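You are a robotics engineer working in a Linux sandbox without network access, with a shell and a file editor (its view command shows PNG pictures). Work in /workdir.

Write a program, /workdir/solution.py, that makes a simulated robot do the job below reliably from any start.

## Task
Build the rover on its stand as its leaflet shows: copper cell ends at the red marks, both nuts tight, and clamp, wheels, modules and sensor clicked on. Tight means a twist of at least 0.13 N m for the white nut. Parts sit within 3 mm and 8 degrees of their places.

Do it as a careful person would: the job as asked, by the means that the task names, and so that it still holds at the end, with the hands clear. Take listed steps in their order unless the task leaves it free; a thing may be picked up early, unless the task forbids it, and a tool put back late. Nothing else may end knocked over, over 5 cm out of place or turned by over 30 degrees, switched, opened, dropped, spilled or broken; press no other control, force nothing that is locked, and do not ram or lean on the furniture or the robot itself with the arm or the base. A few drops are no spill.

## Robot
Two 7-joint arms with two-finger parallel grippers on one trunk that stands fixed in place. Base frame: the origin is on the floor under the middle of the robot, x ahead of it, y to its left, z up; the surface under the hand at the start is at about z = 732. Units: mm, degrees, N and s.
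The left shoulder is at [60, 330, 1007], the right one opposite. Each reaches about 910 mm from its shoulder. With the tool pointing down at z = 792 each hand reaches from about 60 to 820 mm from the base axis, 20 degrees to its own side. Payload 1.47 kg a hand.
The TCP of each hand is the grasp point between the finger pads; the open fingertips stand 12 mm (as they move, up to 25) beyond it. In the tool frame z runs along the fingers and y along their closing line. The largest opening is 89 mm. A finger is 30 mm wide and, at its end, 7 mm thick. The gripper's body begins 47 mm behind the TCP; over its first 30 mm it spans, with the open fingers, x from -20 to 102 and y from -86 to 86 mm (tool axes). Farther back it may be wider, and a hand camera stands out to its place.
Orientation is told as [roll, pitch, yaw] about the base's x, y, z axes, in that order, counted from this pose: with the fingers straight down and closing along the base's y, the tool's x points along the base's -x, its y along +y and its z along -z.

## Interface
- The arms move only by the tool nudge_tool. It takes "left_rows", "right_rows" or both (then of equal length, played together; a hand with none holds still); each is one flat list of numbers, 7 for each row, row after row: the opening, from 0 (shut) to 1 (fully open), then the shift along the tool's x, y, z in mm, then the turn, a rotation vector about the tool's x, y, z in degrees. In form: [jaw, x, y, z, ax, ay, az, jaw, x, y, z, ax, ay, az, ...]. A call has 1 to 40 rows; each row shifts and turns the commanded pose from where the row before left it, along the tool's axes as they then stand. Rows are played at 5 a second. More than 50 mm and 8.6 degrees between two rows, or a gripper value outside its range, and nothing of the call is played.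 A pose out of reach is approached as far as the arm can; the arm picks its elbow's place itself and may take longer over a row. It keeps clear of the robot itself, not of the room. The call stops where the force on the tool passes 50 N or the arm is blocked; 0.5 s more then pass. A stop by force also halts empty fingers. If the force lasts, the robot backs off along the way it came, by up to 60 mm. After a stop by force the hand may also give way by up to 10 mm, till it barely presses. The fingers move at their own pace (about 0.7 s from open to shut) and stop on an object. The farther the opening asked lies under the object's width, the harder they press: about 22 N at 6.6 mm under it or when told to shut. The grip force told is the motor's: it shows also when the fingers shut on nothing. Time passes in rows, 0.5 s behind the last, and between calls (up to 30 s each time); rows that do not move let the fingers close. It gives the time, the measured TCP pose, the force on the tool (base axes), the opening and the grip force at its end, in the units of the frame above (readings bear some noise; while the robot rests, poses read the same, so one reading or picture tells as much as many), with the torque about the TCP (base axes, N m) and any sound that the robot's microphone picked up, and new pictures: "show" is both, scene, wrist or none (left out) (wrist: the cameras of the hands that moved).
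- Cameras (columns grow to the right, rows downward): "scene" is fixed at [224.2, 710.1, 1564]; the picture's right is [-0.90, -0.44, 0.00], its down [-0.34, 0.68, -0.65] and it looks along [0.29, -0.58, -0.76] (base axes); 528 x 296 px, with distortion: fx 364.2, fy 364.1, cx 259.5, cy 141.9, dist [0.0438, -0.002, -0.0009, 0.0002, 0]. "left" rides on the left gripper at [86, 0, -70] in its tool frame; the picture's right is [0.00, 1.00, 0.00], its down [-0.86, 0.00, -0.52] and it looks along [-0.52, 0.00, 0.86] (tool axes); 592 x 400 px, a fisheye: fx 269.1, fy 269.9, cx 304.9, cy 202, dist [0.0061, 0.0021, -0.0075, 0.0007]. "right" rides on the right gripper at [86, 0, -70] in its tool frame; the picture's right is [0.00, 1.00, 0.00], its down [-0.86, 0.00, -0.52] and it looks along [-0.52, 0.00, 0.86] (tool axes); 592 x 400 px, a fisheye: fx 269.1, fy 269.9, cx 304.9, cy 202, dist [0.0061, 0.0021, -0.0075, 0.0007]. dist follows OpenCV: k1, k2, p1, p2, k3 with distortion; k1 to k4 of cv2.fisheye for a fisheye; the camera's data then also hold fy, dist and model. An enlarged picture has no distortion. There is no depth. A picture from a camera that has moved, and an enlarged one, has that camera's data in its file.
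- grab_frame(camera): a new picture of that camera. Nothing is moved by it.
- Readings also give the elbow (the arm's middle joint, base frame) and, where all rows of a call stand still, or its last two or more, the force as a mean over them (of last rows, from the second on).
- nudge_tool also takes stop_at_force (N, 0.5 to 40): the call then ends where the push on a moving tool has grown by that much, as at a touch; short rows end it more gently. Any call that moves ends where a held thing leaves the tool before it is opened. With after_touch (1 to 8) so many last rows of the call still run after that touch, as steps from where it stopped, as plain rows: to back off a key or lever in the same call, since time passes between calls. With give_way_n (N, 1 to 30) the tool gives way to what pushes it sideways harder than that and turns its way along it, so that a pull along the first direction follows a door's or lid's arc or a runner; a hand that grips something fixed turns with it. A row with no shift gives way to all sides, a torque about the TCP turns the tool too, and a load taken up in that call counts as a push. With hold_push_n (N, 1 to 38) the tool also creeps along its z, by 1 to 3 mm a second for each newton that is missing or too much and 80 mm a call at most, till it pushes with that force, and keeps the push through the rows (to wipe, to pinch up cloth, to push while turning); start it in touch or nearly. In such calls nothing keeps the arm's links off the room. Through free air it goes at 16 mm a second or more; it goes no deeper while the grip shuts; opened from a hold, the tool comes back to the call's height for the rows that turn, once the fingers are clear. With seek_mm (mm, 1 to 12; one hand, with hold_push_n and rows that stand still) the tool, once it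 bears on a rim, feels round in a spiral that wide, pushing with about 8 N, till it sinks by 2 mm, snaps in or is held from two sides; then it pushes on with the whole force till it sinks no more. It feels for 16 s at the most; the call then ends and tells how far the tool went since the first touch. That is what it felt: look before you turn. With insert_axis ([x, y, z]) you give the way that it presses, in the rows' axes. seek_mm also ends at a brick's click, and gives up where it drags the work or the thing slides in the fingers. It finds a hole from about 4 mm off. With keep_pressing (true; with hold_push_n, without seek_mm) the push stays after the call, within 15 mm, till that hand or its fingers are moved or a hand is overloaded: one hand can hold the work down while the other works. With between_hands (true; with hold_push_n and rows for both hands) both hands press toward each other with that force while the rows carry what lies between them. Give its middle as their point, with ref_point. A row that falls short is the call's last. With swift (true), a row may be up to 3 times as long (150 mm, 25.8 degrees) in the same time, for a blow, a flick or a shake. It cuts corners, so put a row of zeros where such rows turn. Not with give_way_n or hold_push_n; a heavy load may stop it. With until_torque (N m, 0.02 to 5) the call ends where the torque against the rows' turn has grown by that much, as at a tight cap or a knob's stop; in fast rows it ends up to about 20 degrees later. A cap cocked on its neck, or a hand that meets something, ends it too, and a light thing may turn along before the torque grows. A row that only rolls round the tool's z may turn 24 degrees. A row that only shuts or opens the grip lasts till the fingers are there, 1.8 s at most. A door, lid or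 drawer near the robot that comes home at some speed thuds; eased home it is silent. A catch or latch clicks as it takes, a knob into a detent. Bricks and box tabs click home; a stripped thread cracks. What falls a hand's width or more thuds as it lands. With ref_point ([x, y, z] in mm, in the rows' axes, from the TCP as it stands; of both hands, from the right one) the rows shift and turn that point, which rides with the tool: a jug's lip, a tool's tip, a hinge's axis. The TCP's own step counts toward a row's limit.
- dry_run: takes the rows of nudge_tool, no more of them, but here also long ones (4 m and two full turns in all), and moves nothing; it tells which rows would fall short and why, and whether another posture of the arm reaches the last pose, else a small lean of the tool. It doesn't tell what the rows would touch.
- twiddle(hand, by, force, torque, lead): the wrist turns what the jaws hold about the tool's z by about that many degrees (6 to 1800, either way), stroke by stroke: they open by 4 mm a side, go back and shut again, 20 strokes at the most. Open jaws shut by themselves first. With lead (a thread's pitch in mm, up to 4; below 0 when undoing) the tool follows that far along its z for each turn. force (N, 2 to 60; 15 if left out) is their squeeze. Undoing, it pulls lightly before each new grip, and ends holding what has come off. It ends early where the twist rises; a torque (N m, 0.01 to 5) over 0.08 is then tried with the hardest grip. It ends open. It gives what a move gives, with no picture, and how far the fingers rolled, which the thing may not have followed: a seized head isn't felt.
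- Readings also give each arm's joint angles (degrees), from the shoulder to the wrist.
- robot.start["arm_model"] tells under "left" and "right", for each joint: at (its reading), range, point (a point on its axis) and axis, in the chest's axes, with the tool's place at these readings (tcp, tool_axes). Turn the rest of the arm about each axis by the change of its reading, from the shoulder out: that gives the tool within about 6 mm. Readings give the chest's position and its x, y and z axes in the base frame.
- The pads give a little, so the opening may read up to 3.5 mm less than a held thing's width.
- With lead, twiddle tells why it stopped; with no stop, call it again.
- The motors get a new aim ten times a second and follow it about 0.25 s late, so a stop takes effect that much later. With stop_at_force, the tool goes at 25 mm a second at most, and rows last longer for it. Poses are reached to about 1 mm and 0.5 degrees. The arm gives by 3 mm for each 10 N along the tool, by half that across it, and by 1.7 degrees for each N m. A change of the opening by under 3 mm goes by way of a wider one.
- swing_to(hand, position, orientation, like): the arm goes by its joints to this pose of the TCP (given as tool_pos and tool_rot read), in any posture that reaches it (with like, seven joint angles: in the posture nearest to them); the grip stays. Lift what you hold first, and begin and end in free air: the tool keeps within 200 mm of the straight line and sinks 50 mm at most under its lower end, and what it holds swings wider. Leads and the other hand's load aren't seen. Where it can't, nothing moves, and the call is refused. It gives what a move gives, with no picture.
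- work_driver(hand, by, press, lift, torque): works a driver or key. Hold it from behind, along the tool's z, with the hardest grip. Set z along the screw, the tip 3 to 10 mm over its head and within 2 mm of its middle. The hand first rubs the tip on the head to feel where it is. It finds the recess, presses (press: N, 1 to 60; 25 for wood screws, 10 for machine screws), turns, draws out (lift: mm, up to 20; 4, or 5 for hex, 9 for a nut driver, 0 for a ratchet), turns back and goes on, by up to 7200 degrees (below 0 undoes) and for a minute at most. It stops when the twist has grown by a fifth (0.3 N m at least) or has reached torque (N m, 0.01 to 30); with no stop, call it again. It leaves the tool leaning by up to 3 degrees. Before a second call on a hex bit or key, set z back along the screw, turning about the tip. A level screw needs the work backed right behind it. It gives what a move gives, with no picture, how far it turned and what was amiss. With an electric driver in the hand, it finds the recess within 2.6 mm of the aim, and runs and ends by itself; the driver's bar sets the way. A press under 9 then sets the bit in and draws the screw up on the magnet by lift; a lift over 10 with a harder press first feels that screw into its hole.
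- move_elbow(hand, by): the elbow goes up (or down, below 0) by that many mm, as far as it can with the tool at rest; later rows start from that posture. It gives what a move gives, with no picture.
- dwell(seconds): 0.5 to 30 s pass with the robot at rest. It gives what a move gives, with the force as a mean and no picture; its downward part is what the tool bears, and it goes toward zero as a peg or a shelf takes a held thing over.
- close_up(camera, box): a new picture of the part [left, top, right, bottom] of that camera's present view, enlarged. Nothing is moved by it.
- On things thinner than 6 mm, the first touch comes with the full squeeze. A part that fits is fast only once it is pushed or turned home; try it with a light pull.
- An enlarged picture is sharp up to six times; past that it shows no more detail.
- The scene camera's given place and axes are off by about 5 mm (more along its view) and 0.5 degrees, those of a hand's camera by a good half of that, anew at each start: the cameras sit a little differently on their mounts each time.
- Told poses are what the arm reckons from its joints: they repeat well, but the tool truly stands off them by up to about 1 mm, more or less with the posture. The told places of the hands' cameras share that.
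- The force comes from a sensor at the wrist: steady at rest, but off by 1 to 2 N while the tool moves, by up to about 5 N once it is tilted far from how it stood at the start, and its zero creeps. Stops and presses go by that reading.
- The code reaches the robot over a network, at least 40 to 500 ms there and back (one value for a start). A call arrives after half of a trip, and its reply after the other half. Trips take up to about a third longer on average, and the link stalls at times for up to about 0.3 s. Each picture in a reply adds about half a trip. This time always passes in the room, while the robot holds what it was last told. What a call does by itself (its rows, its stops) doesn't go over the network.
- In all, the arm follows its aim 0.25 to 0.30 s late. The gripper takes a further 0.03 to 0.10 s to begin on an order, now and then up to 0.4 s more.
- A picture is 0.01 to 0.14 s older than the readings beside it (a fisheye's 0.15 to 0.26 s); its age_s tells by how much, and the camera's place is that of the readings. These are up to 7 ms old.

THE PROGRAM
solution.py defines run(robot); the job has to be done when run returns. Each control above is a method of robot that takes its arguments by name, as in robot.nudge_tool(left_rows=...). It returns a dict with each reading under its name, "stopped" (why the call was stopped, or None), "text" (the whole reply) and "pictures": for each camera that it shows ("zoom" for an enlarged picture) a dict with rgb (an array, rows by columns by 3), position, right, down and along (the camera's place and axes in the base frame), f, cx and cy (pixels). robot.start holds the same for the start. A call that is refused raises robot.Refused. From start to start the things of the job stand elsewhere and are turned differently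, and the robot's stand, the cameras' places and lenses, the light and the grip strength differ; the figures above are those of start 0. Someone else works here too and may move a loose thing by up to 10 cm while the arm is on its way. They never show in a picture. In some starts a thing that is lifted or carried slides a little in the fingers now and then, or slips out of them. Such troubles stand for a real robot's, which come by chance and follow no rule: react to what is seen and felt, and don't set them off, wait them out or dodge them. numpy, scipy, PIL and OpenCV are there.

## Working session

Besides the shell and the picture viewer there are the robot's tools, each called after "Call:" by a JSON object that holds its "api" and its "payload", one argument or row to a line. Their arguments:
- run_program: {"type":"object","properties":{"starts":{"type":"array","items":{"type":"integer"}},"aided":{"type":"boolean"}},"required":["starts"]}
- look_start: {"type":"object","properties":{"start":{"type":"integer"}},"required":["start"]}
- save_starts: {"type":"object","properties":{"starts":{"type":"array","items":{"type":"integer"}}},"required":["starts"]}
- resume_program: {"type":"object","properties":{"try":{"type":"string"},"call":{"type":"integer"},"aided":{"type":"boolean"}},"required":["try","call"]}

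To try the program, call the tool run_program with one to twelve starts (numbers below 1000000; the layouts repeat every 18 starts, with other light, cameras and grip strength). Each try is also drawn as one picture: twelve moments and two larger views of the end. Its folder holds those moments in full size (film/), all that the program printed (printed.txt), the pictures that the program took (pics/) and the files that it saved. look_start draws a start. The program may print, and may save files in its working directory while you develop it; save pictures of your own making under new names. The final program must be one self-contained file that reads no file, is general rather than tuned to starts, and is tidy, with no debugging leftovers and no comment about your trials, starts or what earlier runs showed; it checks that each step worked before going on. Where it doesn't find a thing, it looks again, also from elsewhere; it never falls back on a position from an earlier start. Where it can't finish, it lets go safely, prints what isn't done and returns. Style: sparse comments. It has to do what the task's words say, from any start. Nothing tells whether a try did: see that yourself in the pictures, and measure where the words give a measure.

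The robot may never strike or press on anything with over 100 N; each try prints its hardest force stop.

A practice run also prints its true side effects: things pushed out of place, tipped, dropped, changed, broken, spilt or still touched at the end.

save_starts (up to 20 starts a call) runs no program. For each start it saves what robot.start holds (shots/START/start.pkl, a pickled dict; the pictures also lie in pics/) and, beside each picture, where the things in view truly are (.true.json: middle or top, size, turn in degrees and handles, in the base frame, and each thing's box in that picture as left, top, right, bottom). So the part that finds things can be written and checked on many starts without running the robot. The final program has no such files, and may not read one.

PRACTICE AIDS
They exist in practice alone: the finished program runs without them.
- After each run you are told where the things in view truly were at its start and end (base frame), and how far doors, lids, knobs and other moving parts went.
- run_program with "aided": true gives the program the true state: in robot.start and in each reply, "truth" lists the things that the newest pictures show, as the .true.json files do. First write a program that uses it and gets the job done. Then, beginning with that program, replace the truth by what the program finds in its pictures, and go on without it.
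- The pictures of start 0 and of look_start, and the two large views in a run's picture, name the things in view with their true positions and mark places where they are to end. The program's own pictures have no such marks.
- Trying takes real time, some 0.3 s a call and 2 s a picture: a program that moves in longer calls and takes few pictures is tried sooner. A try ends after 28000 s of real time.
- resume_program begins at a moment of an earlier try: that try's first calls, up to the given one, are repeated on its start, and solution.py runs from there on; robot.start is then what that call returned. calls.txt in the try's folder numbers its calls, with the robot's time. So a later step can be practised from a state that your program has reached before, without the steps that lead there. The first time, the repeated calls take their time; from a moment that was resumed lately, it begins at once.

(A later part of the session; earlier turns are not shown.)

```bash
cd /workdir; cat src/a_geom.py src/b_view.py src/c_edge.py src/c_match.py
```

```text
"""Builds the rover kit on its stand. Parts are found by fitting solid models to hand-camera pictures."""
import itertools
from contextlib import suppress
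from functools import lru_cache, partial, reduce

import cv2
import numpy as np
from scipy import ndimage
from scipy.optimize import least_squares
from scipy.spatial import ConvexHull
from scipy.spatial.transform import Rotation

# ---------------------------------------------------------------- geometry (mm, degrees)

X, Y, Z = np.eye(3)
DOWN = np.diag([-1.0, 1.0, -1.0])


def unit(v):
    return v / np.maximum(np.linalg.norm(v, axis=-1, keepdims=True), 1e-9)


def turn(vector):
    return Rotation.from_rotvec(vector, degrees=True).as_matrix()


def turn_of(matrix):
    return Rotation.from_matrix(matrix).as_rotvec(degrees=True)


def frame(position=(0, 0, 0), axes=None):
    T = np.eye(4)
    T[:3, 3] = position
    if axes is not None:
        T[:3, :3] = axes
    return T


def inverse(T):
    return frame(-T[:3, :3].T @ T[:3, 3], T[:3, :3].T)


def apply(T, points):
    return np.asarray(points, float) @ T[:3, :3].T + T[:3, 3]


def shifted(T, by):
    return frame(T[:3, 3] + by, T[:3, :3])


def turned(T, vector, about=None):
    about = T[:3, 3] if about is None else about
    R = turn(vector)
    return frame(about + R @ (T[:3, 3] - about), R @ T[:3, :3])


def moved(T, twist):
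    return turned(shifted(T, twist[:3]), twist[3:])


def twist_between(A, B):
    return np.r_[B[:3, 3] - A[:3, 3], turn_of(B[:3, :3] @ A[:3, :3].T)]


def apart(A, B):
    return np.linalg.norm(A[:3, 3] - B[:3, 3]), np.linalg.norm(turn_of(A[:3, :3].T @ B[:3, :3]))


def heading(v):
    return np.degrees(np.arctan2(v[1], v[0]))


def hand_axes(yaw, lean=0.0):
    """Fingers down at lean 0; a positive lean raises the camera's side."""
    return turn(Z * yaw) @ turn(Y * lean) @ DOWN


def split_yaw(tool):
    """A tool's orientation as a yaw after a tilt."""
    _, _, z, w = Rotation.from_matrix(tool[:3, :3] @ DOWN).as_quat()
    yaw = 2 * np.degrees(np.arctan2(z, w))
    return yaw, turn_of(turn(-Z * yaw) @ tool[:3, :3] @ DOWN)


def angle(u, v):
    return np.degrees(np.arccos(np.clip(u @ v, -1, 1)))


def onto(u, v):
    """The smallest turn that takes one direction to another."""
    axis = np.cross(u, v)
    if np.linalg.norm(axis) < 1e-6:
        axis = np.cross(u, np.eye(3)[np.argmin(np.abs(u))])
    return turn(unit(axis) * angle(u, v))


def lattice(*ranges):
    return np.stack(np.meshgrid(*ranges), -1).reshape(-1, len(ranges))


def points_from(x, y, z):
    return np.stack(np.broadcast_arrays(x, y, z), -1)


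def surface(boxes, spacing):
    points = []
    for lo, hi in boxes:
        grid = lattice(*(np.linspace(a, b, int((b - a) / spacing + 0.8) + 1) for a, b in zip(lo, hi)))
        points.append(grid[((grid == lo) | (grid == hi)).any(1)])
    return np.vstack(points)


class Shape:
    """Boxes and cylinders, with marks that only show as edges."""

    def __init__(self):
        self.boxes, self.rods, self.lines, self.rings, self.fillets = [], [], [], [], []

    def box(self, x, y, z, tint, edges=True, fillet=0.0):
        lo, hi = np.sort(np.array([x, y, z], float), axis=1).T
        self.boxes.append((lo + 0.3 * fillet, hi - 0.3 * fillet, tint))
        lo, hi = lo + fillet, hi - fillet
        for k in range(3 * edges):
            for a, b in itertools.product((lo, hi), repeat=2):
                p, q = lo.copy(), hi.copy()
                p[k - 1] = q[k - 1] = a[k - 1]
                p[k - 2] = q[k - 2] = b[k - 2]
                if fillet:
                    self.fillets.append((k, (p + q) / 2, fillet, (q - p)[k] / 2, tint))
                else:
                    self.lines.append((p, q))
        return self

    def rod(self, axis, centre, radius, length, tint):
        centre = np.array(centre, float)
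        self.rods.append((axis, centre, radius, length / 2, tint))
        for side in (-0.5, 0.5):
            self.ring(axis, centre + np.eye(3)[axis] * side * length, radius)
        return self

    def ring(self, axis, centre, radius):
        self.rings.append((axis, np.array(centre, float), radius))
        return self

    def outline(self, x, y, z):
        corners = np.array([(x[0], y[0], z), (x[1], y[0], z), (x[1], y[1], z), (x[0], y[1], z)], float)
        self.lines += [(corners[k - 1], corners[k]) for k in range(4)]
        return self

    def pocket(self, x, y, inner, wall, floor, top, bevel, tint):
        def span(grow):
            return [(middle - size / 2 - grow, middle + size / 2 + grow) for middle, size in zip((x, y), inner)]

        (ox, oy), (ix, iy) = span(wall), span(bevel)
        for k in (0, 1):
            self.box((ox[k], ix[k]), oy, (floor, top), tint, False).box(ox, (oy[k], iy[k]), (floor, top), tint, False)
        self.lines += [(np.array([a, b, floor]), np.array([a, b, top])) for a in ox for b in oy]
        return self.outline(ox, oy, floor).outline(ox, oy, top).outline(ix, iy, top)

    def tints(self):
        return sorted({solid[-1] for solid in self.boxes + self.rods})

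    def bounds(self):
        half = [np.where(np.arange(3) == axis, h, r) for axis, _, r, h, _ in self.rods]
        return ([(lo, hi) for lo, hi, _ in self.boxes]
                + [(rod[1] - h, rod[1] + h) for rod, h in zip(self.rods, half)])

    def extent(self):
        lo, hi = zip(*self.bounds())
        return np.min(lo, 0), np.max(hi, 0)

    def centroid(self):
        lo, hi = np.array(self.bounds()).transpose(1, 0, 2)
        return np.average((lo + hi) / 2, axis=0, weights=(hi - lo).prod(1))

    def edge_points(self, eye, step):
        lines = list(self.lines)
        for axis, centre, radius, half, _ in self.rods + self.fillets:
            along = np.eye(3)[axis]
            out = (eye - centre) * (1 - along)
            cos = min(radius / max(np.linalg.norm(out), 1e-6), 1.0)
            for side in (-1, 1):
                p = centre + radius * (unit(out) * cos + side * np.cross(along, unit(out)) * np.sqrt(1 - cos ** 2))
                lines.append((p - half * along, p + half * along))
        points, tangents = [], []
        for p, q in lines:
            n = int(np.linalg.norm(q - p) / step + 0.37)
            points.append(p + (np.arange(n)[:, None] + 0.5) / max(n, 1) * (q - p))
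            tangents.append(np.tile(unit(q - p), (n, 1)))
        for axis, centre, radius in self.rings:
            a = np.linspace(0, 2 * np.pi, max(16, int(6.3 * radius / step + 0.37)), endpoint=False)[:, None]
            u, v = np.eye(3)[axis - 2], np.eye(3)[axis - 1]
            points.append(centre + radius * (np.cos(a) * u + np.sin(a) * v))
            tangents.append(np.cos(a) * v - np.sin(a) * u)
        return np.vstack(points), np.vstack(tangents)

    def corners(self):
        """Points that span the shape's hull."""
        points = [np.array(list(itertools.product(*zip(lo, hi)))) for lo, hi, _ in self.boxes]
        a = np.radians(np.arange(0, 360, 15))[:, None]
        for axis, centre, radius, half, _ in self.rods:
            rim = centre + radius * (np.cos(a) * np.eye(3)[axis - 2] + np.sin(a) * np.eye(3)[axis - 1])
            points += [rim + side * half * np.eye(3)[axis] for side in (-1, 1)]
        return np.vstack(points)

    def cast(self, eye, points, grow=0.0):
        """Where the lines from eye to points first meet the shape (1 = at the point), and its tint there."""
        o = np.broadcast_to(eye, points.shape).T.astype(np.float32, order="C")
        d = (points - eye).T.astype(np.float32, order="C")
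        d[np.abs(d) < 1e-6] = 1e-6
        first, tints = np.full(len(points), np.inf, np.float32), np.full(len(points), -1)

        def slab(k, lo, hi):
            a, b = (float(lo - grow) - o[k]) / d[k], (float(hi + grow) - o[k]) / d[k]
            return np.minimum(a, b), np.maximum(a, b)

        def meet(tint, *spans):
            enter, leave = (reduce(pick, ends) for pick, ends in zip((np.maximum, np.minimum), zip(*spans)))
            hit = (enter < leave) & (enter > 0) & (enter < first)
            first[hit], tints[hit] = enter[hit], tint

        for lo, hi, tint in self.boxes:
            meet(tint, *(slab(k, lo[k], hi[k]) for k in range(3)))
        for k, centre, radius, half, tint in self.rods:
            u, v = o[k - 1] - float(centre[k - 1]), o[k - 2] - float(centre[k - 2])
            square = d[k - 1] ** 2 + d[k - 2] ** 2
            mid = -(d[k - 1] * u + d[k - 2] * v) / square
            miss = (d[k - 1] * v - d[k - 2] * u) ** 2 / square
            reach = np.sqrt(np.maximum((radius + grow) ** 2 - miss, 0) / square)
            meet(tint, (mid - reach, mid + reach), slab(k, centre[k] - half, centre[k] + half))
        return first, tints


def both(half):
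    return -half, half


# ---------------------------------------------------------------- pictures

MAT, TABLE, PALE, STEEL, DARK, WHITE, ORANGE, COPPER, RED, YELLOW, GREEN, TEAL, BLUE, PURPLE = range(14)
HUES = {ORANGE: (15, 8, 0.45), COPPER: (25, 9, 0.55), RED: (0, 11, 0.3), YELLOW: (50, 10, 0.38),
        GREEN: (128, 26, 0.13), TEAL: (178, 18, 0.25), BLUE: (228, 14, 0.2), PURPLE: (259, 14, 0.2)}
MAT_COLOUR = np.float32([1.09, 1.01, 0.89])


def ramp(x, low, high):
    return np.clip((x - low) / (high - low), 0, 1)


def blur(layer, sigma):
    return cv2.GaussianBlur(layer, (0, 0), sigma)


def chroma(colours):
    r, g, b = np.moveaxis(colours, -1, 0)
    light = (r + g + b) / 3
    return light, (r - (g + b) / 2) / (light + 0.1), 0.866 * (g - b) / (light + 0.1)


def classify(colours):
    """How well colours match each tint, from 0 to 1; white is neutral and the mat's lightness is 1."""
    light, a, b = chroma(colours)
    depth, hue = np.hypot(a, b), np.degrees(np.arctan2(b, a))
    out = np.zeros((PURPLE + 1,) + light.shape, np.float32)
    for tint, (middle, spread, least) in HUES.items():
        off = np.abs((hue - middle + 180) % 360 - 180)
        out[tint] = ramp(depth, 0.6 * least, 1.2 * least) * ramp(off, 1.8 * spread, 0.7 * spread)
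    out[RED] *= ramp(light, 0.12, 0.24)
    warm, aside, lit = 0.79 * a + 0.61 * b, np.abs(0.79 * b - 0.61 * a), ramp(light, 0.35, 0.55)
    out[MAT] = lit * ramp(np.hypot(warm - 0.155, aside), 0.07, 0.035)
    out[TABLE] = lit * ramp(warm, 0.07, 0.11) * ramp(warm, 0.45, 0.35) * ramp(aside - 0.15 * warm, 0.06, 0.03)
    out[DARK] = ramp(light - 0.25 * ramp(depth, 0.1, 0.04), 0.55, 0.35) * ramp(depth, 0.5, 0.3)
    out[WHITE] = ramp(light, 0.6, 1.05) * ramp(depth, 0.12, 0.06)
    out[STEEL] = ramp(depth, 0.4, 0.25) * (1 - 0.7 * out[MAT])
    out[PALE] = lit * ramp(depth, 0.35, 0.25) * (1 - 0.4 * out[MAT])
    return out


def even_out(rgb, balance):
    """The picture with its colour cast removed and the mat brought to lightness 1 all over."""
    image = rgb.astype(np.float32) / balance
    small = cv2.resize(image, None, fx=0.125, fy=0.125, interpolation=cv2.INTER_AREA)
    level = max(np.percentile(small.mean(2), 70), 10.0)
    weight = classify(small / level)[MAT] ** 2
    if weight.mean() > 0.05:
        level = (weight * small.mean(2)).sum() / weight.sum()
    local = (blur(weight * small.mean(2), 6) + 0.02 * level) / (blur(weight, 6) + 0.02)
    return image / cv2.resize(np.float32(local), image.shape[1::-1])[..., None]


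def project(lens, camera, points):
    x, y, z = np.moveaxis((points - camera[:3, 3]) @ camera[:3, :3], -1, 0)
    if lens.get("model") == "fisheye":
        r = np.maximum(np.hypot(x, y), 1e-9)
        t = np.arctan2(r, z)
        scale = t * np.polyval([*lens["dist"][::-1], 1], t * t) / r
    else:
        scale = 1 / np.maximum(z, 1e-3)
    return np.stack([lens["cx"] + lens["f"] * x * scale, lens["cy"] + lens.get("fy", lens["f"]) * y * scale], -1)


class View:
    """A picture with its camera's pose (columns: right, down, along) and the near things that cover part of it."""

    def __init__(self, picture, camera, balance, covers=()):
        self.lens = {k: v for k, v in picture.items() if k != "rgb"}
        self.image = even_out(picture["rgb"], balance)
        self.camera, self.covers = camera, list(covers)

    @property
    def eye(self):
        return self.camera[:3, 3]

    def project(self, points):
        return project(self.lens, self.camera, points)

    def shows(self, points, margin=6):
        u, v = np.moveaxis(self.project(points), -1, 0)
        rows, columns = self.image.shape[:2]
        inside = (u > margin) & (v > margin) & (u < columns - margin) & (v < rows - margin)
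        return inside & (unit(points - self.eye) @ self.camera[:3, 2] > 0.52)

    def hides(self, points, others=()):
        hidden = np.zeros(len(points), bool)
        for shapes, grow in ((self.covers, 0.8), (others, -0.05)):
            for shape, pose in shapes:
                back = inverse(pose)
                hidden |= shape.cast(apply(back, self.eye), apply(back, points), grow)[0] < 1
        return hidden

    def pixel_size(self, points):
        return np.median(np.linalg.norm(points - self.eye, axis=-1)) / self.lens["f"]

    def sample(self, points):
        uv = self.project(points).astype(np.float32)
        return cv2.remap(self.image, uv[..., 0], uv[..., 1], cv2.INTER_LINEAR, borderMode=cv2.BORDER_REPLICATE)


def told_camera(picture):
    axes = Rotation.from_matrix(np.column_stack([picture[k] for k in ("right", "down", "along")])).as_matrix()
    return frame(picture["position"], axes)


def visible_edges(shape, pose, view, step, others=()):
    """Edge points of a shape that a view shows, with their directions and the normals of their sight planes."""
    eye = apply(inverse(pose), view.eye)
    local, tangents = shape.edge_points(eye, step)
    points, tangents = apply(pose, local), tangents @ pose[:3, :3].T
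    normals = np.cross(tangents, unit(points - view.eye))
    keep = view.shows(points) & (np.linalg.norm(normals, axis=1) > 0.3)
    keep[keep] = shape.cast(eye, local[keep], -0.04)[0] > 1
    keep[keep] = ~view.hides(points[keep], others)
    return points[keep], tangents[keep], unit(normals[keep])


def edge_profiles(view, points, tangents, normals, width):
    pixel = view.pixel_size(points)
    step = max(0.6 * pixel, width / 30)
    offsets = np.arange(-int(width / step) - 3, int(width / step) + 4) * step
    colours = np.mean([view.sample((points + tangents * s * pixel)[:, None] + offsets[:, None] * normals[:, None])
                       for s in (-3, -1.5, 0, 1.5, 3)], axis=0)
    slope = ndimage.gaussian_filter1d(colours, 1.1, axis=1, order=1, mode="nearest")
    return offsets, np.linalg.norm(slope, axis=2) / (colours.mean(2) + 0.25)


def nearest_edges(offsets, strength, spread):
    """For each profile the offset of its likeliest edge, and how far to trust it."""
    a, b, c = strength[:, :-2], strength[:, 1:-1], strength[:, 2:]
    vertex = np.clip((a - c) / np.minimum(2 * (a - 2 * b + c), -1e-9), -0.5, 0.5)
    at = offsets[1:-1] + (offsets[1] - offsets[0]) * vertex
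    trust = np.where((b > a) & (b >= c), b ** 2 / (b ** 2 + 0.05 ** 2), 0) * np.exp(-0.5 * (at / spread) ** 2)
    best = (np.arange(len(b)), (trust * b ** 0.3).argmax(1))
    return at[best], trust[best]


def freedoms(axes=np.eye(3), **spread):
    """Twists of one standard deviation along (x, y, z) and about (a, b, c) some axes, in the order given."""
    twists = np.kron(np.eye(2), axes.T)
    return np.array([twists["xyzabc".index(name)] * size for name, size in spread.items()])


def edge_motion(points, normals, pose, freedom):
    return np.hstack([normals, np.radians(np.cross(points - pose[:3, 3], normals))]) @ freedom.T


def search_edges(shape, pose, views, freedom, others):
    """The best match on a grid over the first three freedoms."""
    step = np.linalg.norm(np.ptp(shape.extent(), axis=0)) / 40
    seen = [(view, *visible_edges(shape, pose, view, step, others)) for view in views]
    seen = [(view, p, t, n, edge_motion(p, n, pose, freedom[:3])) for view, p, t, n in seen if len(p) > 5]
    if not seen:
        return np.zeros(3)
    reach = 2.5 * np.percentile(np.abs(np.vstack([s[4] for s in seen])), 85, axis=0)
    pitch = max(0.25, reach.prod() ** (1 / 3) / 11)
    grid = lattice(*(np.linspace(-2.5, 2.5, 2 * int(r / pitch + 0.7) + 1) * (r > 0.3 * pitch) for r in reach))
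    score, count = np.zeros(len(grid)), 0
    for view, points, tangents, normals, motion in seen:
        offsets, strength = edge_profiles(view, points, tangents, normals, 1.5 * reach.max() + 1)
        spacing = offsets[1] - offsets[0]
        table = ndimage.gaussian_filter1d(strength ** 2 / (strength ** 2 + 0.06 ** 2), 0.4 * pitch / spacing, axis=1)
        table[:, [0, -1]] = np.median(table)
        column = np.float32(grid) @ np.float32(motion.T / spacing) + np.float32(len(offsets) / 2)
        row = np.arange(len(points), dtype=np.int32) * len(offsets)
        score += np.float32(table).ravel()[np.clip(column, 0, len(offsets) - 1).astype(np.int32) + row].sum(1)
        count += len(points)
    return grid[np.argmax(score / count - 0.004 * (grid ** 2).sum(1))]


class Fit:
    """A shape's pose matched to the edges in some views.

    quality is the share of its edges that were found; evidence also grows with their number."""

    def __init__(self, shape, pose, views, freedom, others=(), search=True):
        u, step = np.zeros(len(freedom)), np.linalg.norm(np.ptp(shape.extent(), axis=0)) / 70
        if search:
            u[:3] = search_edges(shape, pose, views, freedom, others)
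        self.quality, self.evidence, self.information = 0.0, 0.0, np.zeros((6, 6))
        for spread in (0.9, 0.6, 0.45, 0.3, 0.25):
            self.pose = moved(pose, u @ freedom)
            rows = []
            for view in views:
                points, tangents, normals = visible_edges(shape, self.pose, view, step, others)
                if len(points) > 5:
                    width = max(spread, 0.8 * view.pixel_size(points))
                    gap, trust = nearest_edges(*edge_profiles(view, points, tangents, normals, 2.5 * width), width)
                    motion = edge_motion(points, normals, self.pose, np.eye(6))
                    rows.append(np.column_stack([motion, gap, trust, trust / width ** 2]))
            if not rows:
                return
            rows = np.vstack(rows)
            J, gap, weight = rows[:, :6], rows[:, 6], rows[:, 8] / 4
            self.quality, self.information = rows[:, 7].mean(), J.T @ (J * weight[:, None])
            self.evidence = (self.quality - 0.4) * len(rows)
            u += np.linalg.solve(freedom @ self.information @ freedom.T + np.eye(len(u)),
                                 freedom @ J.T @ (weight * gap) - u)
        self.pose = moved(pose, u @ freedom)


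def best_fit(fits):
    return max(fits, key=lambda fit: fit.quality)


def mean_under(mask, layer):
    return np.maximum(cv2.filter2D(layer, -1, np.float32(mask / mask.sum()), borderType=cv2.BORDER_CONSTANT), 0)


class Plan:
    """Tints on a level grid, blended from the views that see it steeply but without the lamp's glare."""

    def __init__(self, views, centre, half, step, others=()):
        xs, ys = (np.arange(-int(h / step), int(h / step) + 1) * step for h in np.broadcast_to(half, 2))
        self.points = points_from(xs[:, None], ys, 0.0) + centre
        self.centre, self.step, self.eye = centre, step, views[0].eye if len(views) == 1 else None
        self.tints, total = 0, 0
        for view in views:
            seen = view.shows(self.points)
            seen[seen] = ~view.hides(self.points[seen], others)
            distance = np.linalg.norm(view.eye - self.points, axis=-1)
            steep = (view.eye[2] - centre[2]) / distance
            weight = np.float32(seen * (300 / distance) ** 2 * steep ** 8 * (1 - 0.85 * steep ** 60))
            self.tints, total = self.tints + weight * classify(view.sample(self.points)), total + weight
        self.seen = total > 0
        self.tints = np.where(self.seen, self.tints / np.maximum(total, 1e-12), 0.3).astype(np.float32)

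    def flatten(self, points):
        """Where points show on the grid's level."""
        if self.eye is None:
            return points
        below = np.maximum(self.eye[2] - points[..., 2:], 20)
        return self.eye + (points - self.eye) * (self.eye - self.centre)[2] / below

    def read(self, layer, points):
        index = (self.flatten(points) - self.points[0, 0])[..., :2] / self.step
        return ndimage.map_coordinates(layer, np.moveaxis(index, -1, 0), order=1)

    def draw(self, shape, pose, grid, grow=0.0):
        """The shape's tint at each grid point, or -1."""
        back, points = inverse(pose), grid.reshape(-1, 3)
        eye = points + 300 * Z if self.eye is None else self.eye
        return shape.cast(apply(back, eye), apply(back, points), grow)[1].reshape(grid.shape[:2])

    def window(self, shape, pose):
        index = (self.flatten(apply(pose, shape.corners())) - self.points[0, 0])[:, :2] / self.step
        return tuple(slice(max(int(i.min()) - 4, 0), max(int(i.max()) + 5, 0)) for i in index.T)

    def scores(self, shape, poses):
        """For each pose, how well the shape matches when shifted from the grid's centre to each grid point."""
        tints, corners = shape.tints(), shape.corners()
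        outside = (1 - self.tints[[t for t in tints if t > STEEL]].max(0)) * (0.6 + 0.4 * self.tints[TABLE])
        layers, limit = [self.tints[t] for t in tints] + [outside], self.points[-1, -1] - self.centre
        rim = int(round(4 / self.step))
        for pose in poses:
            reach = np.minimum(np.abs(self.flatten(apply(pose, corners)) - self.centre).max(0), limit)[:2]
            xs, ys = (np.arange(-n, n + 1) * self.step for n in (reach / self.step).astype(int) + rim + 1)
            drawn = self.draw(shape, pose, points_from(xs[:, None], ys, 0.0) + self.centre)
            masks = [drawn == t for t in tints] + [ndimage.binary_dilation(drawn >= 0, iterations=rim) & (drawn < 0)]
            shares = np.array([np.sqrt(m.sum()) * (1 if t > STEEL else 0.5) for m, t in zip(masks, tints)])
            shares = np.r_[0.65 * shares / shares.sum(), 0.35]
            yield np.exp(sum(share * np.log(0.03 + mean_under(mask, layer))
                             for share, layer, mask in zip(shares, layers, masks) if share > 0))

    def match(self, shape, poses):
        """The best score at each grid point, and which pose gave it."""
        scores = list(self.scores(shape, poses))
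        return np.max(scores, 0), np.argmax(scores, 0)

    def erase(self, shape, pose):
        """Takes a known thing out, so that nothing else is found in it."""
        window = self.window(shape, pose)
        self.tints[(slice(None), *window)] *= self.draw(shape, pose, self.points[window], 2.0) < 0

    def explained(self, things):
        """How far known things account for the colour at each grid point."""
        share = np.zeros(self.seen.shape, np.float32)
        for shape, pose in things:
            window = self.window(shape, pose)
            drawn = self.draw(shape, pose, self.points[window])
            for tint in np.unique(drawn[drawn >= 0]):
                near = ndimage.binary_dilation(drawn == tint, iterations=int(3 / self.step + 0.9))
                share[window] = np.maximum(share[window], near * ramp(self.tints[tint][window], 0.1, 0.7))
        return share * self.seen

    def traces(self, kind, things):
        """How much of a kind's main tint, in patches of about its size, is not accounted for."""
        layer = self.tints[kind.shape.tints()[-1]] * self.seen * (1 - self.explained(things))
        return blur(layer, 0.6 * kind.radius / self.step) - blur(layer, 1.3 * kind.radius / self.step)
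```

Call:
{"api": "run_program", "payload": {
  "starts": [70,71,72,73,74,75,76,77]
}}

```text
start 70: the program ran to its end; ended at 1400 s after 497 calls; force stops 0; side effects: none; picture: runs/021_start70/film.png
truly, at the start (base frame, mm): gear motor middle [406.0, 114.0, 749.0], turned -40.0 degrees; gear motor middle [684.0, 370.0, 749.0], turned 4.0 degrees; battery holder middle [588.0, 260.0, 739.0], turned 117.0 degrees; dry cell middle [462.0, 234.0, 739.0], turned 48.0 degrees; dry cell middle [332.0, 47.0, 742.0], turned -66.0 degrees; dry cell middle [371.0, -3.0, 744.0], turned -90.0 degrees; dry cell middle [371.0, -43.0, 744.0], turned -90.0 degrees; deck board middle [609.0, 82.0, 747.0], turned -86.0 degrees; motor clamp middle [348.0, 195.0, 736.0], turned 88.0 degrees; rover wheel middle [311.0, 352.0, 740.0], turned 49.0 degrees; rover wheel middle [457.0, 318.0, 740.0], turned -170.0 degrees; white nut middle [343.0, -85.0, 739.0], turned -177.0 degrees; white nut middle [516.0, -144.0, 739.0], turned -115.0 degrees; driver module middle [503.0, -84.0, 742.0], turned -45.0 degrees; controller module middle [353.0, -140.0, 739.0], turned -50.0 degrees; range sensor middle [638.0, -66.0, 746.0], turned -52.0 degrees
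truly, at the end (base frame, mm): gear motor middle [459.0, 150.0, 769.0], turned -89.0 degrees; gear motor middle [540.0, 152.0, 769.0], turned -89.0 degrees; battery holder middle [501.0, 75.0, 765.0], turned -89.0 degrees; dry cell middle [502.0, 49.0, 769.0], turned 91.0 degrees; dry cell middle [502.0, 66.0, 769.0], turned -89.0 degrees; dry cell middle [501.0, 83.0, 769.0], turned 91.0 degrees; dry cell middle [501.0, 101.0, 769.0], turned -89.0 degrees; deck board middle [502.0, 64.0, 787.0], turned -89.0 degrees; motor clamp middle [500.0, 151.0, 785.0], turned 91.0 degrees; rover wheel middle [444.0, 170.0, 769.0], turned 91.0 degrees; rover wheel middle [555.0, 172.0, 769.0], turned -89.0 degrees; white nut middle [502.0, 24.0, 792.0], turned 165.0 degrees; white nut middle [500.0, 127.0, 792.0], turned -90.0 degrees; driver module middle [501.0, 94.0, 797.0], turned 91.0 degrees; controller module middle [502.0, 60.0, 793.0], turned -89.0 degrees; range sensor middle [503.0, -4.0, 800.0], turned -88.0 degrees
deck: the deck slipped out of the fingers
The rover is built.
t 1399.8 calls 497 cpu 117

start 71: the program ran to its end; ended at 1308 s after 460 calls; force stops 0; side effects: none; picture: runs/021_start71/film.png
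truly, at the start (base frame, mm): gear motor middle [600.0, 69.0, 749.0], turned 37.0 degrees; gear motor middle [574.0, 148.0, 749.0], turned -73.0 degrees; battery holder middle [348.0, 27.0, 739.0], turned -83.0 degrees; dry cell middle [391.0, -56.0, 743.0], turned 131.0 degrees; dry cell middle [309.0, -173.0, 739.0], turned -46.0 degrees; dry cell middle [371.0, -153.0, 744.0], turned -90.0 degrees; dry cell middle [371.0, -193.0, 744.0], turned -90.0 degrees; deck board middle [616.0, -150.0, 743.0], turned -80.0 degrees; motor clamp middle [455.0, 109.0, 736.0], turned 109.0 degrees; rover wheel middle [398.0, 190.0, 740.0], turned 150.0 degrees; rover wheel middle [500.0, 178.0, 740.0], turned 5.0 degrees; white nut middle [343.0, -312.0, 739.0], turned 151.0 degrees; white nut middle [488.0, -294.0, 739.0], turned -101.0 degrees; driver module middle [431.0, -216.0, 742.0], turned 91.0 degrees; controller module middle [576.0, -274.0, 739.0], turned -1.0 degrees; range sensor middle [487.0, -213.0, 746.0], turned -80.0 degrees
truly, at the end (base frame, mm): gear motor middle [461.0, 1.0, 769.0], turned -90.0 degrees; gear motor middle [542.0, 1.0, 769.0], turned -90.0 degrees; battery holder middle [501.0, -74.0, 765.0], turned -90.0 degrees; dry cell middle [501.0, -101.0, 769.0], turned 90.0 degrees; dry cell middle [501.0, -49.0, 769.0], turned -90.0 degrees; deck board middle [502.0, -86.0, 787.0], turned -90.0 degrees; motor clamp middle [501.0, 2.0, 785.0], turned 90.0 degrees; rover wheel middle [446.0, 21.0, 769.0], turned 90.0 degrees; rover wheel middle [557.0, 21.0, 769.0], turned 90.0 degrees; white nut middle [501.0, -125.0, 792.0], turned -16.0 degrees; white nut middle [501.0, -22.0, 792.0], turned -147.0 degrees; driver module middle [502.0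, -56.0, 797.0], turned 90.0 degrees; controller module middle [502.0, -90.0, 794.0], turned 91.0 degrees; range sensor middle [502.0, -154.0, 800.0], turned -90.0 degrees; key brush middle [458.0, -395.0, 768.0], turned -90.0 degrees; gel tub middle [348.0, -395.0, 749.0], turned -90.0 degrees
The rover is built.
t 1308.3 calls 460 cpu 73

start 72: the program ran to its end; ended at 1369 s after 518 calls; force stops 0; side effects: none; picture: runs/021_start72/film.png
truly, at the start (base frame, mm): gear motor middle [579.0, 280.0, 749.0], turned -159.0 degrees; gear motor middle [543.0, 374.0, 749.0], turned 53.0 degrees; battery holder middle [380.0, 161.0, 739.0], turned -162.0 degrees; dry cell middle [371.0, 73.0, 744.0], turned -90.0 degrees; dry cell middle [368.0, 35.0, 744.0], turned -90.0 degrees; dry cell middle [371.0, -3.0, 744.0], turned -90.0 degrees; dry cell middle [371.0, -43.0, 744.0], turned -90.0 degrees; deck board middle [622.0, 89.0, 747.0], turned -100.0 degrees; motor clamp middle [400.0, 241.0, 736.0], turned -83.0 degrees; rover wheel middle [332.0, 334.0, 740.0], turned 50.0 degrees; rover wheel middle [448.0, 317.0, 740.0], turned -141.0 degrees; white nut middle [366.0, -89.0, 739.0], turned -171.0 degrees; white nut middle [359.0, -143.0, 739.0], turned -110.0 degrees; driver module middle [484.0, -73.0, 742.0], turned 24.0 degrees; controller module middle [634.0, -138.0, 739.0], turned 133.0 degrees; range sensor middle [613.0, -54.0, 746.0], turned -62.0 degrees
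truly, at the end (base frame, mm): gear motor middle [542.0, 151.0, 769.0], turned -90.0 degrees; gear motor middle [460.0, 150.0, 769.0], turned -90.0 degrees; battery holder middle [501.0, 75.0, 765.0], turned -90.0 degrees; dry cell middle [501.0, 49.0, 769.0], turned 90.0 degrees; dry cell middle [502.0, 66.0, 769.0], turned -90.0 degrees; dry cell middle [501.0, 84.0, 769.0], turned 90.0 degrees; dry cell middle [502.0, 102.0, 769.0], turned -90.0 degrees; deck board middle [502.0, 63.0, 787.0], turned -90.0 degrees; motor clamp middle [501.0, 151.0, 785.0], turned -90.0 degrees; rover wheel middle [445.0, 170.0, 769.0], turned 90.0 degrees; rover wheel middle [556.0, 171.0, 769.0], turned -90.0 degrees; white nut middle [501.0, 127.0, 792.0], turned 140.0 degrees; white nut middle [502.0, 24.0, 792.0], turned -82.0 degrees; driver module middle [502.0, 93.0, 797.0], turned -91.0 degrees; controller module middle [502.0, 59.0, 793.0], turned 90.0 degrees; range sensor middle [502.0, -5.0, 800.0], turned -90.0 degrees
deck: the deck slipped out of the fingers
deck: the deck slipped out of the fingers
The rover is built.
t 1369.3 calls 518 cpu 151

start 73: the program ran to its end; ended at 1492 s after 487 calls; force stops 0; side effects: none; picture: runs/021_start73/film.png
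truly, at the start (base frame, mm): gear motor middle [676.0, 108.0, 749.0], turned -23.0 degrees; gear motor middle [707.0, 184.0, 749.0], turned 82.0 degrees; battery holder middle [484.0, -10.0, 739.0], turned 151.0 degrees; dry cell middle [471.0, -77.0, 744.0], turned -90.0 degrees; dry cell middle [471.0, -117.0, 744.0], turned -90.0 degrees; dry cell middle [483.0, -171.0, 746.0], turned 178.0 degrees; dry cell middle [427.0, -212.0, 739.0], turned 120.0 degrees; deck board middle [741.0, -100.0, 747.0], turned -88.0 degrees; motor clamp middle [482.0, 78.0, 736.0], turned -117.0 degrees; rover wheel middle [462.0, 212.0, 740.0], turned -143.0 degrees; rover wheel middle [586.0, 131.0, 740.0], turned -71.0 degrees; white nut middle [430.0, -279.0, 739.0], turned -144.0 degrees; white nut middle [583.0, -270.0, 739.0], turned -173.0 degrees; driver module middle [563.0, -205.0, 742.0], turned -166.0 degrees; controller module middle [674.0, -224.0, 739.0], turned 71.0 degrees; range sensor middle [779.0, -288.0, 746.0], turned 178.0 degrees
truly, at the end (base frame, mm): gear motor middle [559.0, 1.0, 769.0], turned -89.0 degrees; gear motor middle [641.0, 1.0, 769.0], turned -89.0 degrees; battery holder middle [601.0, -75.0, 765.0], turned -89.0 degrees; dry cell middle [601.0, -49.0, 769.0], turned -89.0 degrees; dry cell middle [601.0, -67.0, 769.0], turned 91.0 degrees; dry cell middle [602.0, -84.0, 769.0], turned -89.0 degrees; dry cell middle [601.0, -102.0, 769.0], turned 91.0 degrees; deck board middle [602.0, -87.0, 787.0], turned -89.0 degrees; motor clamp middle [600.0, 1.0, 785.0], turned -89.0 degrees; rover wheel middle [544.0, 21.0, 769.0], turned -88.0 degrees; rover wheel middle [655.0, 22.0, 769.0], turned 91.0 degrees; white nut middle [602.0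, -126.0, 792.0], turned 165.0 degrees; white nut middle [600.0, -23.0, 792.0], turned -143.0 degrees; driver module middle [602.0, -57.0, 797.0], turned 91.0 degrees; controller module middle [602.0, -91.0, 793.0], turned -89.0 degrees; range sensor middle [603.0, -155.0, 800.0], turned -90.0 degrees
right motor: the motor has gone
The rover is built.
t 1491.3 calls 487 cpu 87

start 74: the program ran to its end; ended at 1336 s after 502 calls; force stops 0; side effects: none; picture: runs/021_start74/film.png
truly, at the start (base frame, mm): gear motor middle [634.0, 120.0, 749.0], turned -73.0 degrees; gear motor middle [529.0, 121.0, 749.0], turned -13.0 degrees; battery holder middle [401.0, 27.0, 739.0], turned -165.0 degrees; dry cell middle [422.0, -15.0, 739.0], turned -74.0 degrees; dry cell middle [419.0, -136.0, 744.0], turned -90.0 degrees; dry cell middle [450.0, -179.0, 742.0], turned 54.0 degrees; dry cell middle [391.0, -235.0, 739.0], turned 28.0 degrees; deck board middle [682.0, -81.0, 747.0], turned -88.0 degrees; motor clamp middle [471.0, 20.0, 736.0], turned -5.0 degrees; rover wheel middle [414.0, 127.0, 740.0], turned 119.0 degrees; rover wheel middle [567.0, 236.0, 740.0], turned -66.0 degrees; white nut middle [451.0, -268.0, 739.0], turned 41.0 degrees; white nut middle [496.0, -307.0, 739.0], turned -78.0 degrees; driver module middle [575.0, -222.0, 742.0], turned -111.0 degrees; controller module middle [507.0, -252.0, 739.0], turned 124.0 degrees; range sensor middle [633.0, -283.0, 746.0], turned -157.0 degrees
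truly, at the end (base frame, mm): gear motor middle [509.0, 1.0, 769.0], turned -90.0 degrees; gear motor middle [591.0, 2.0, 769.0], turned -89.0 degrees; battery holder middle [551.0, -74.0, 765.0], turned 91.0 degrees; dry cell middle [551.0, -101.0, 769.0], turned 91.0 degrees; dry cell middle [551.0, -66.0, 769.0], turned 91.0 degrees; dry cell middle [552.0, -83.0, 769.0], turned -89.0 degrees; deck board middle [551.0, -86.0, 787.0], turned -89.0 degrees; motor clamp middle [550.0, 1.0, 785.0], turned -89.0 degrees; rover wheel middle [494.0, 21.0, 769.0], turned 91.0 degrees; rover wheel middle [605.0, 22.0, 769.0], turned -89.0 degrees; white nut middle [552.0, -126.0, 792.0], turned 70.0 degrees; white nut middle [551.0, -23.0, 792.0], turned -142.0 degrees; driver module middle [551.0, -56.0, 797.0], turned 91.0 degrees; controller module middle [551.0, -90.0, 793.0], turned 91.0 degrees; range sensor middle [552.0, -154.0, 800.0], turned -89.0 degrees; gel tub middle [398.0, -395.0, 749.0], turned -90.0 degrees
controller: the fingers did not close on the controller
controller: the controller is not where it was
The rover is built.
t 1336.3 calls 502 cpu 106

start 75: the program ran to its end; ended at 1229 s after 476 calls; force stops 0; side effects: none; picture: runs/021_start75/film.png
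truly, at the start (base frame, mm): gear motor middle [551.0, 219.0, 749.0], turned -123.0 degrees; gear motor middle [582.0, 131.0, 749.0], turned 154.0 degrees; battery holder middle [395.0, 62.0, 739.0], turned 124.0 degrees; dry cell middle [321.0, -18.0, 739.0], turned 92.0 degrees; dry cell middle [385.0, -30.0, 746.0], turned -160.0 degrees; dry cell middle [360.0, -83.0, 744.0], turned -109.0 degrees; dry cell middle [367.0, -153.0, 745.0], turned 17.0 degrees; deck board middle [640.0, -17.0, 747.0], turned -96.0 degrees; motor clamp middle [410.0, 143.0, 736.0], turned -101.0 degrees; rover wheel middle [344.0, 246.0, 740.0], turned -19.0 degrees; rover wheel middle [463.0, 216.0, 740.0], turned -129.0 degrees; white nut middle [441.0, -189.0, 739.0], turned 87.0 degrees; white nut middle [482.0, -274.0, 739.0], turned -117.0 degrees; driver module middle [507.0, -146.0, 742.0], turned -157.0 degrees; controller module middle [494.0, -230.0, 739.0], turned 94.0 degrees; range sensor middle [548.0, -198.0, 746.0], turned 8.0 degrees
truly, at the end (base frame, mm): gear motor middle [460.0, 51.0, 769.0], turned -90.0 degrees; gear motor middle [542.0, 52.0, 769.0], turned -89.0 degrees; battery holder middle [501.0, -25.0, 765.0], turned -90.0 degrees; dry cell middle [501.0, -33.0, 769.0], turned -90.0 degrees; dry cell middle [501.0, 2.0, 769.0], turned -90.0 degrees; dry cell middle [501.0, -17.0, 769.0], turned 90.0 degrees; dry cell middle [501.0, -51.0, 769.0], turned 90.0 degrees; deck board middle [501.0, -36.0, 787.0], turned -90.0 degrees; motor clamp middle [501.0, 52.0, 785.0], turned -89.0 degrees; rover wheel middle [445.0, 71.0, 769.0], turned 91.0 degrees; rover wheel middle [557.0, 72.0, 769.0], turned -89.0 degrees; white nut middle [501.0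, 28.0, 792.0], turned 114.0 degrees; white nut middle [502.0, -75.0, 792.0], turned 132.0 degrees; driver module middle [501.0, -6.0, 797.0], turned -89.0 degrees; controller module middle [501.0, -40.0, 793.0], turned 90.0 degrees; range sensor middle [501.0, -104.0, 800.0], turned -90.0 degrees
The rover is built.
t 1228.8 calls 476 cpu 91

start 76: the program ran to its end; ended at 1486 s after 515 calls; force stops 0; side effects: none; picture: runs/021_start76/film.png
truly, at the start (base frame, mm): gear motor middle [610.0, 262.0, 749.0], turned -118.0 degrees; gear motor middle [583.0, 182.0, 749.0], turned -32.0 degrees; battery holder middle [427.0, 103.0, 739.0], turned -2.0 degrees; dry cell middle [340.0, 58.0, 739.0], turned -170.0 degrees; dry cell middle [398.0, -14.0, 743.0], turned -76.0 degrees; dry cell middle [371.0, -53.0, 744.0], turned -90.0 degrees; dry cell middle [424.0, -224.0, 739.0], turned -104.0 degrees; deck board middle [623.0, 53.0, 747.0], turned -79.0 degrees; motor clamp middle [343.0, 178.0, 736.0], turned -26.0 degrees; rover wheel middle [401.0, 275.0, 740.0], turned -154.0 degrees; rover wheel middle [525.0, 272.0, 740.0], turned 45.0 degrees; white nut middle [486.0, -129.0, 739.0], turned -111.0 degrees; white nut middle [415.0, -131.0, 739.0], turned -95.0 degrees; driver module middle [599.0, -77.0, 742.0], turned 99.0 degrees; controller module middle [642.0, -171.0, 739.0], turned -29.0 degrees; range sensor middle [464.0, -90.0, 746.0], turned 85.0 degrees
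truly, at the end (base frame, mm): gear motor middle [460.0, 101.0, 769.0], turned -90.0 degrees; gear motor middle [542.0, 102.0, 769.0], turned -89.0 degrees; battery holder middle [502.0, 26.0, 765.0], turned -90.0 degrees; dry cell middle [502.0, 17.0, 769.0], turned -90.0 degrees; dry cell middle [501.0, 35.0, 769.0], turned 91.0 degrees; dry cell middle [502.0, 52.0, 769.0], turned -89.0 degrees; dry cell middle [502.0, 0.0, 769.0], turned 90.0 degrees; deck board middle [502.0, 14.0, 787.0], turned -90.0 degrees; motor clamp middle [501.0, 101.0, 785.0], turned 90.0 degrees; rover wheel middle [445.0, 121.0, 769.0], turned 90.0 degrees; rover wheel middle [556.0, 122.0, 769.0], turned 91.0 degrees; white nut middle [501.0, 77.0, 792.0], turned 83.0 degrees; white nut middle [502.0, -26.0, 792.0], turned -9.0 degrees; driver module middle [502.0, 44.0, 797.0], turned -90.0 degrees; controller module middle [502.0, 10.0, 793.0], turned 90.0 degrees; range sensor middle [502.0, -54.0, 800.0], turned -89.0 degrees
right wheel: the holder slipped out of the fingers
The rover is built.
t 1485.8 calls 515 cpu 128

start 77: the program ran to its end; ended at 1275 s after 471 calls; force stops 0; side effects: none; picture: runs/021_start77/film.png
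truly, at the start (base frame, mm): gear motor middle [633.0, 92.0, 749.0], turned -18.0 degrees; gear motor middle [688.0, 175.0, 749.0], turned -119.0 degrees; battery holder middle [454.0, 19.0, 739.0], turned -88.0 degrees; dry cell middle [461.0, -39.0, 739.0], turned 136.0 degrees; dry cell middle [455.0, -115.0, 744.0], turned 75.0 degrees; dry cell middle [471.0, -153.0, 744.0], turned -90.0 degrees; dry cell middle [471.0, -193.0, 744.0], turned -90.0 degrees; deck board middle [721.0, -45.0, 747.0], turned -87.0 degrees; motor clamp middle [509.0, 108.0, 736.0], turned 115.0 degrees; rover wheel middle [483.0, 188.0, 740.0], turned 59.0 degrees; rover wheel middle [580.0, 230.0, 740.0], turned -93.0 degrees; white nut middle [422.0, -258.0, 739.0], turned 77.0 degrees; white nut middle [554.0, -177.0, 739.0], turned -27.0 degrees; driver module middle [674.0, -178.0, 742.0], turned -44.0 degrees; controller module middle [615.0, -236.0, 739.0], turned 120.0 degrees; range sensor middle [723.0, -223.0, 746.0], turned -175.0 degrees
truly, at the end (base frame, mm): gear motor middle [560.0, 1.0, 769.0], turned -89.0 degrees; gear motor middle [641.0, 2.0, 769.0], turned -89.0 degrees; battery holder middle [602.0, -74.0, 765.0], turned 90.0 degrees; dry cell middle [601.0, -48.0, 769.0], turned 91.0 degrees; dry cell middle [601.0, -66.0, 769.0], turned 91.0 degrees; dry cell middle [601.0, -83.0, 769.0], turned -89.0 degrees; dry cell middle [602.0, -101.0, 769.0], turned 91.0 degrees; deck board middle [602.0, -86.0, 787.0], turned -89.0 degrees; motor clamp middle [601.0, 1.0, 785.0], turned -90.0 degrees; rover wheel middle [545.0, 21.0, 769.0], turned -90.0 degrees; rover wheel middle [656.0, 22.0, 769.0], turned 91.0 degrees; white nut middle [602.0, -126.0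, 792.0], turned -16.0 degrees; white nut middle [601.0, -23.0, 792.0], turned 2.0 degrees; driver module middle [601.0, -56.0, 797.0], turned 90.0 degrees; controller module middle [602.0, -91.0, 794.0], turned -89.0 degrees; range sensor middle [602.0, -154.0, 800.0], turned -89.0 degrees
The rover is built.
t 1274.7 calls 471 cpu 85
```

```bash
cd /workdir; cat dev/sum.py; python3 dev/sum.py 021 77 | cut -c1-220 | head -80
```

```text
import sys,re,glob
# short digest of a run's logs
for f in sorted(glob.glob('/workdir/runs/%03d_start*/log.txt'%int(sys.argv[1])),key=lambda f:int(re.search(r'start(\d+)',f)[1])):
    s=re.search(r'start(\d+)',f)[1]
    if len(sys.argv)>2 and s not in sys.argv[2:]: continue
    job=''; out=[]; last=''
    for l in open(f):
        l=re.sub(r' +',' ',l.strip()).replace('[ ','[')
        m=re.match(r'[\d.]+ ===== (.*) #',l)
        if m: job=m[1]
        v=re.search(r'v\d\d\d',l); last=v[0] if v else last
        if 'PRINT' in l and 'PRINT t ' not in l and 'is built' not in l: out.append(l.split('PRINT ')[1][:70]+' '+last)
        elif 'NOT ' in l: out.append(job+': '+l.split(' ',1)[1][:90])
        elif ' held [' in l:
            x=[float(a) for a in re.search(r'\[(.*?)\]',l)[1].split()]
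            if abs(x[0])>1.5 or abs(x[2])>2 or abs(x[4])>3: out.append('%s: slid x%.1f z%.1f b%.0f %s'%(job,x[0],x[2],x[4],last))
        elif 'seek_' in l and job!='clamp': out.append(job+': seek '+(re.search(r'touch: (\[.*?\])',l) or [0,'-'])[1])
        elif re.search(r'heard: (?!snap)',l): out.append(job+': '+re.search(r'heard: [^/]*',l)[0])
        elif 'Traceback' in l or 'Error' in l: out.append(l[:100])
    print(s,'|',' ; '.join(out))
77 | cell 1: seek [0.3, 1.2, -3.6] ; cell 2: seek [-3.5, 0.3, -1.8] ; cell 4: seek [-1.5, -5.1, -1.8] ; controller: seek [-0.2, -0.3, -4.6]
```

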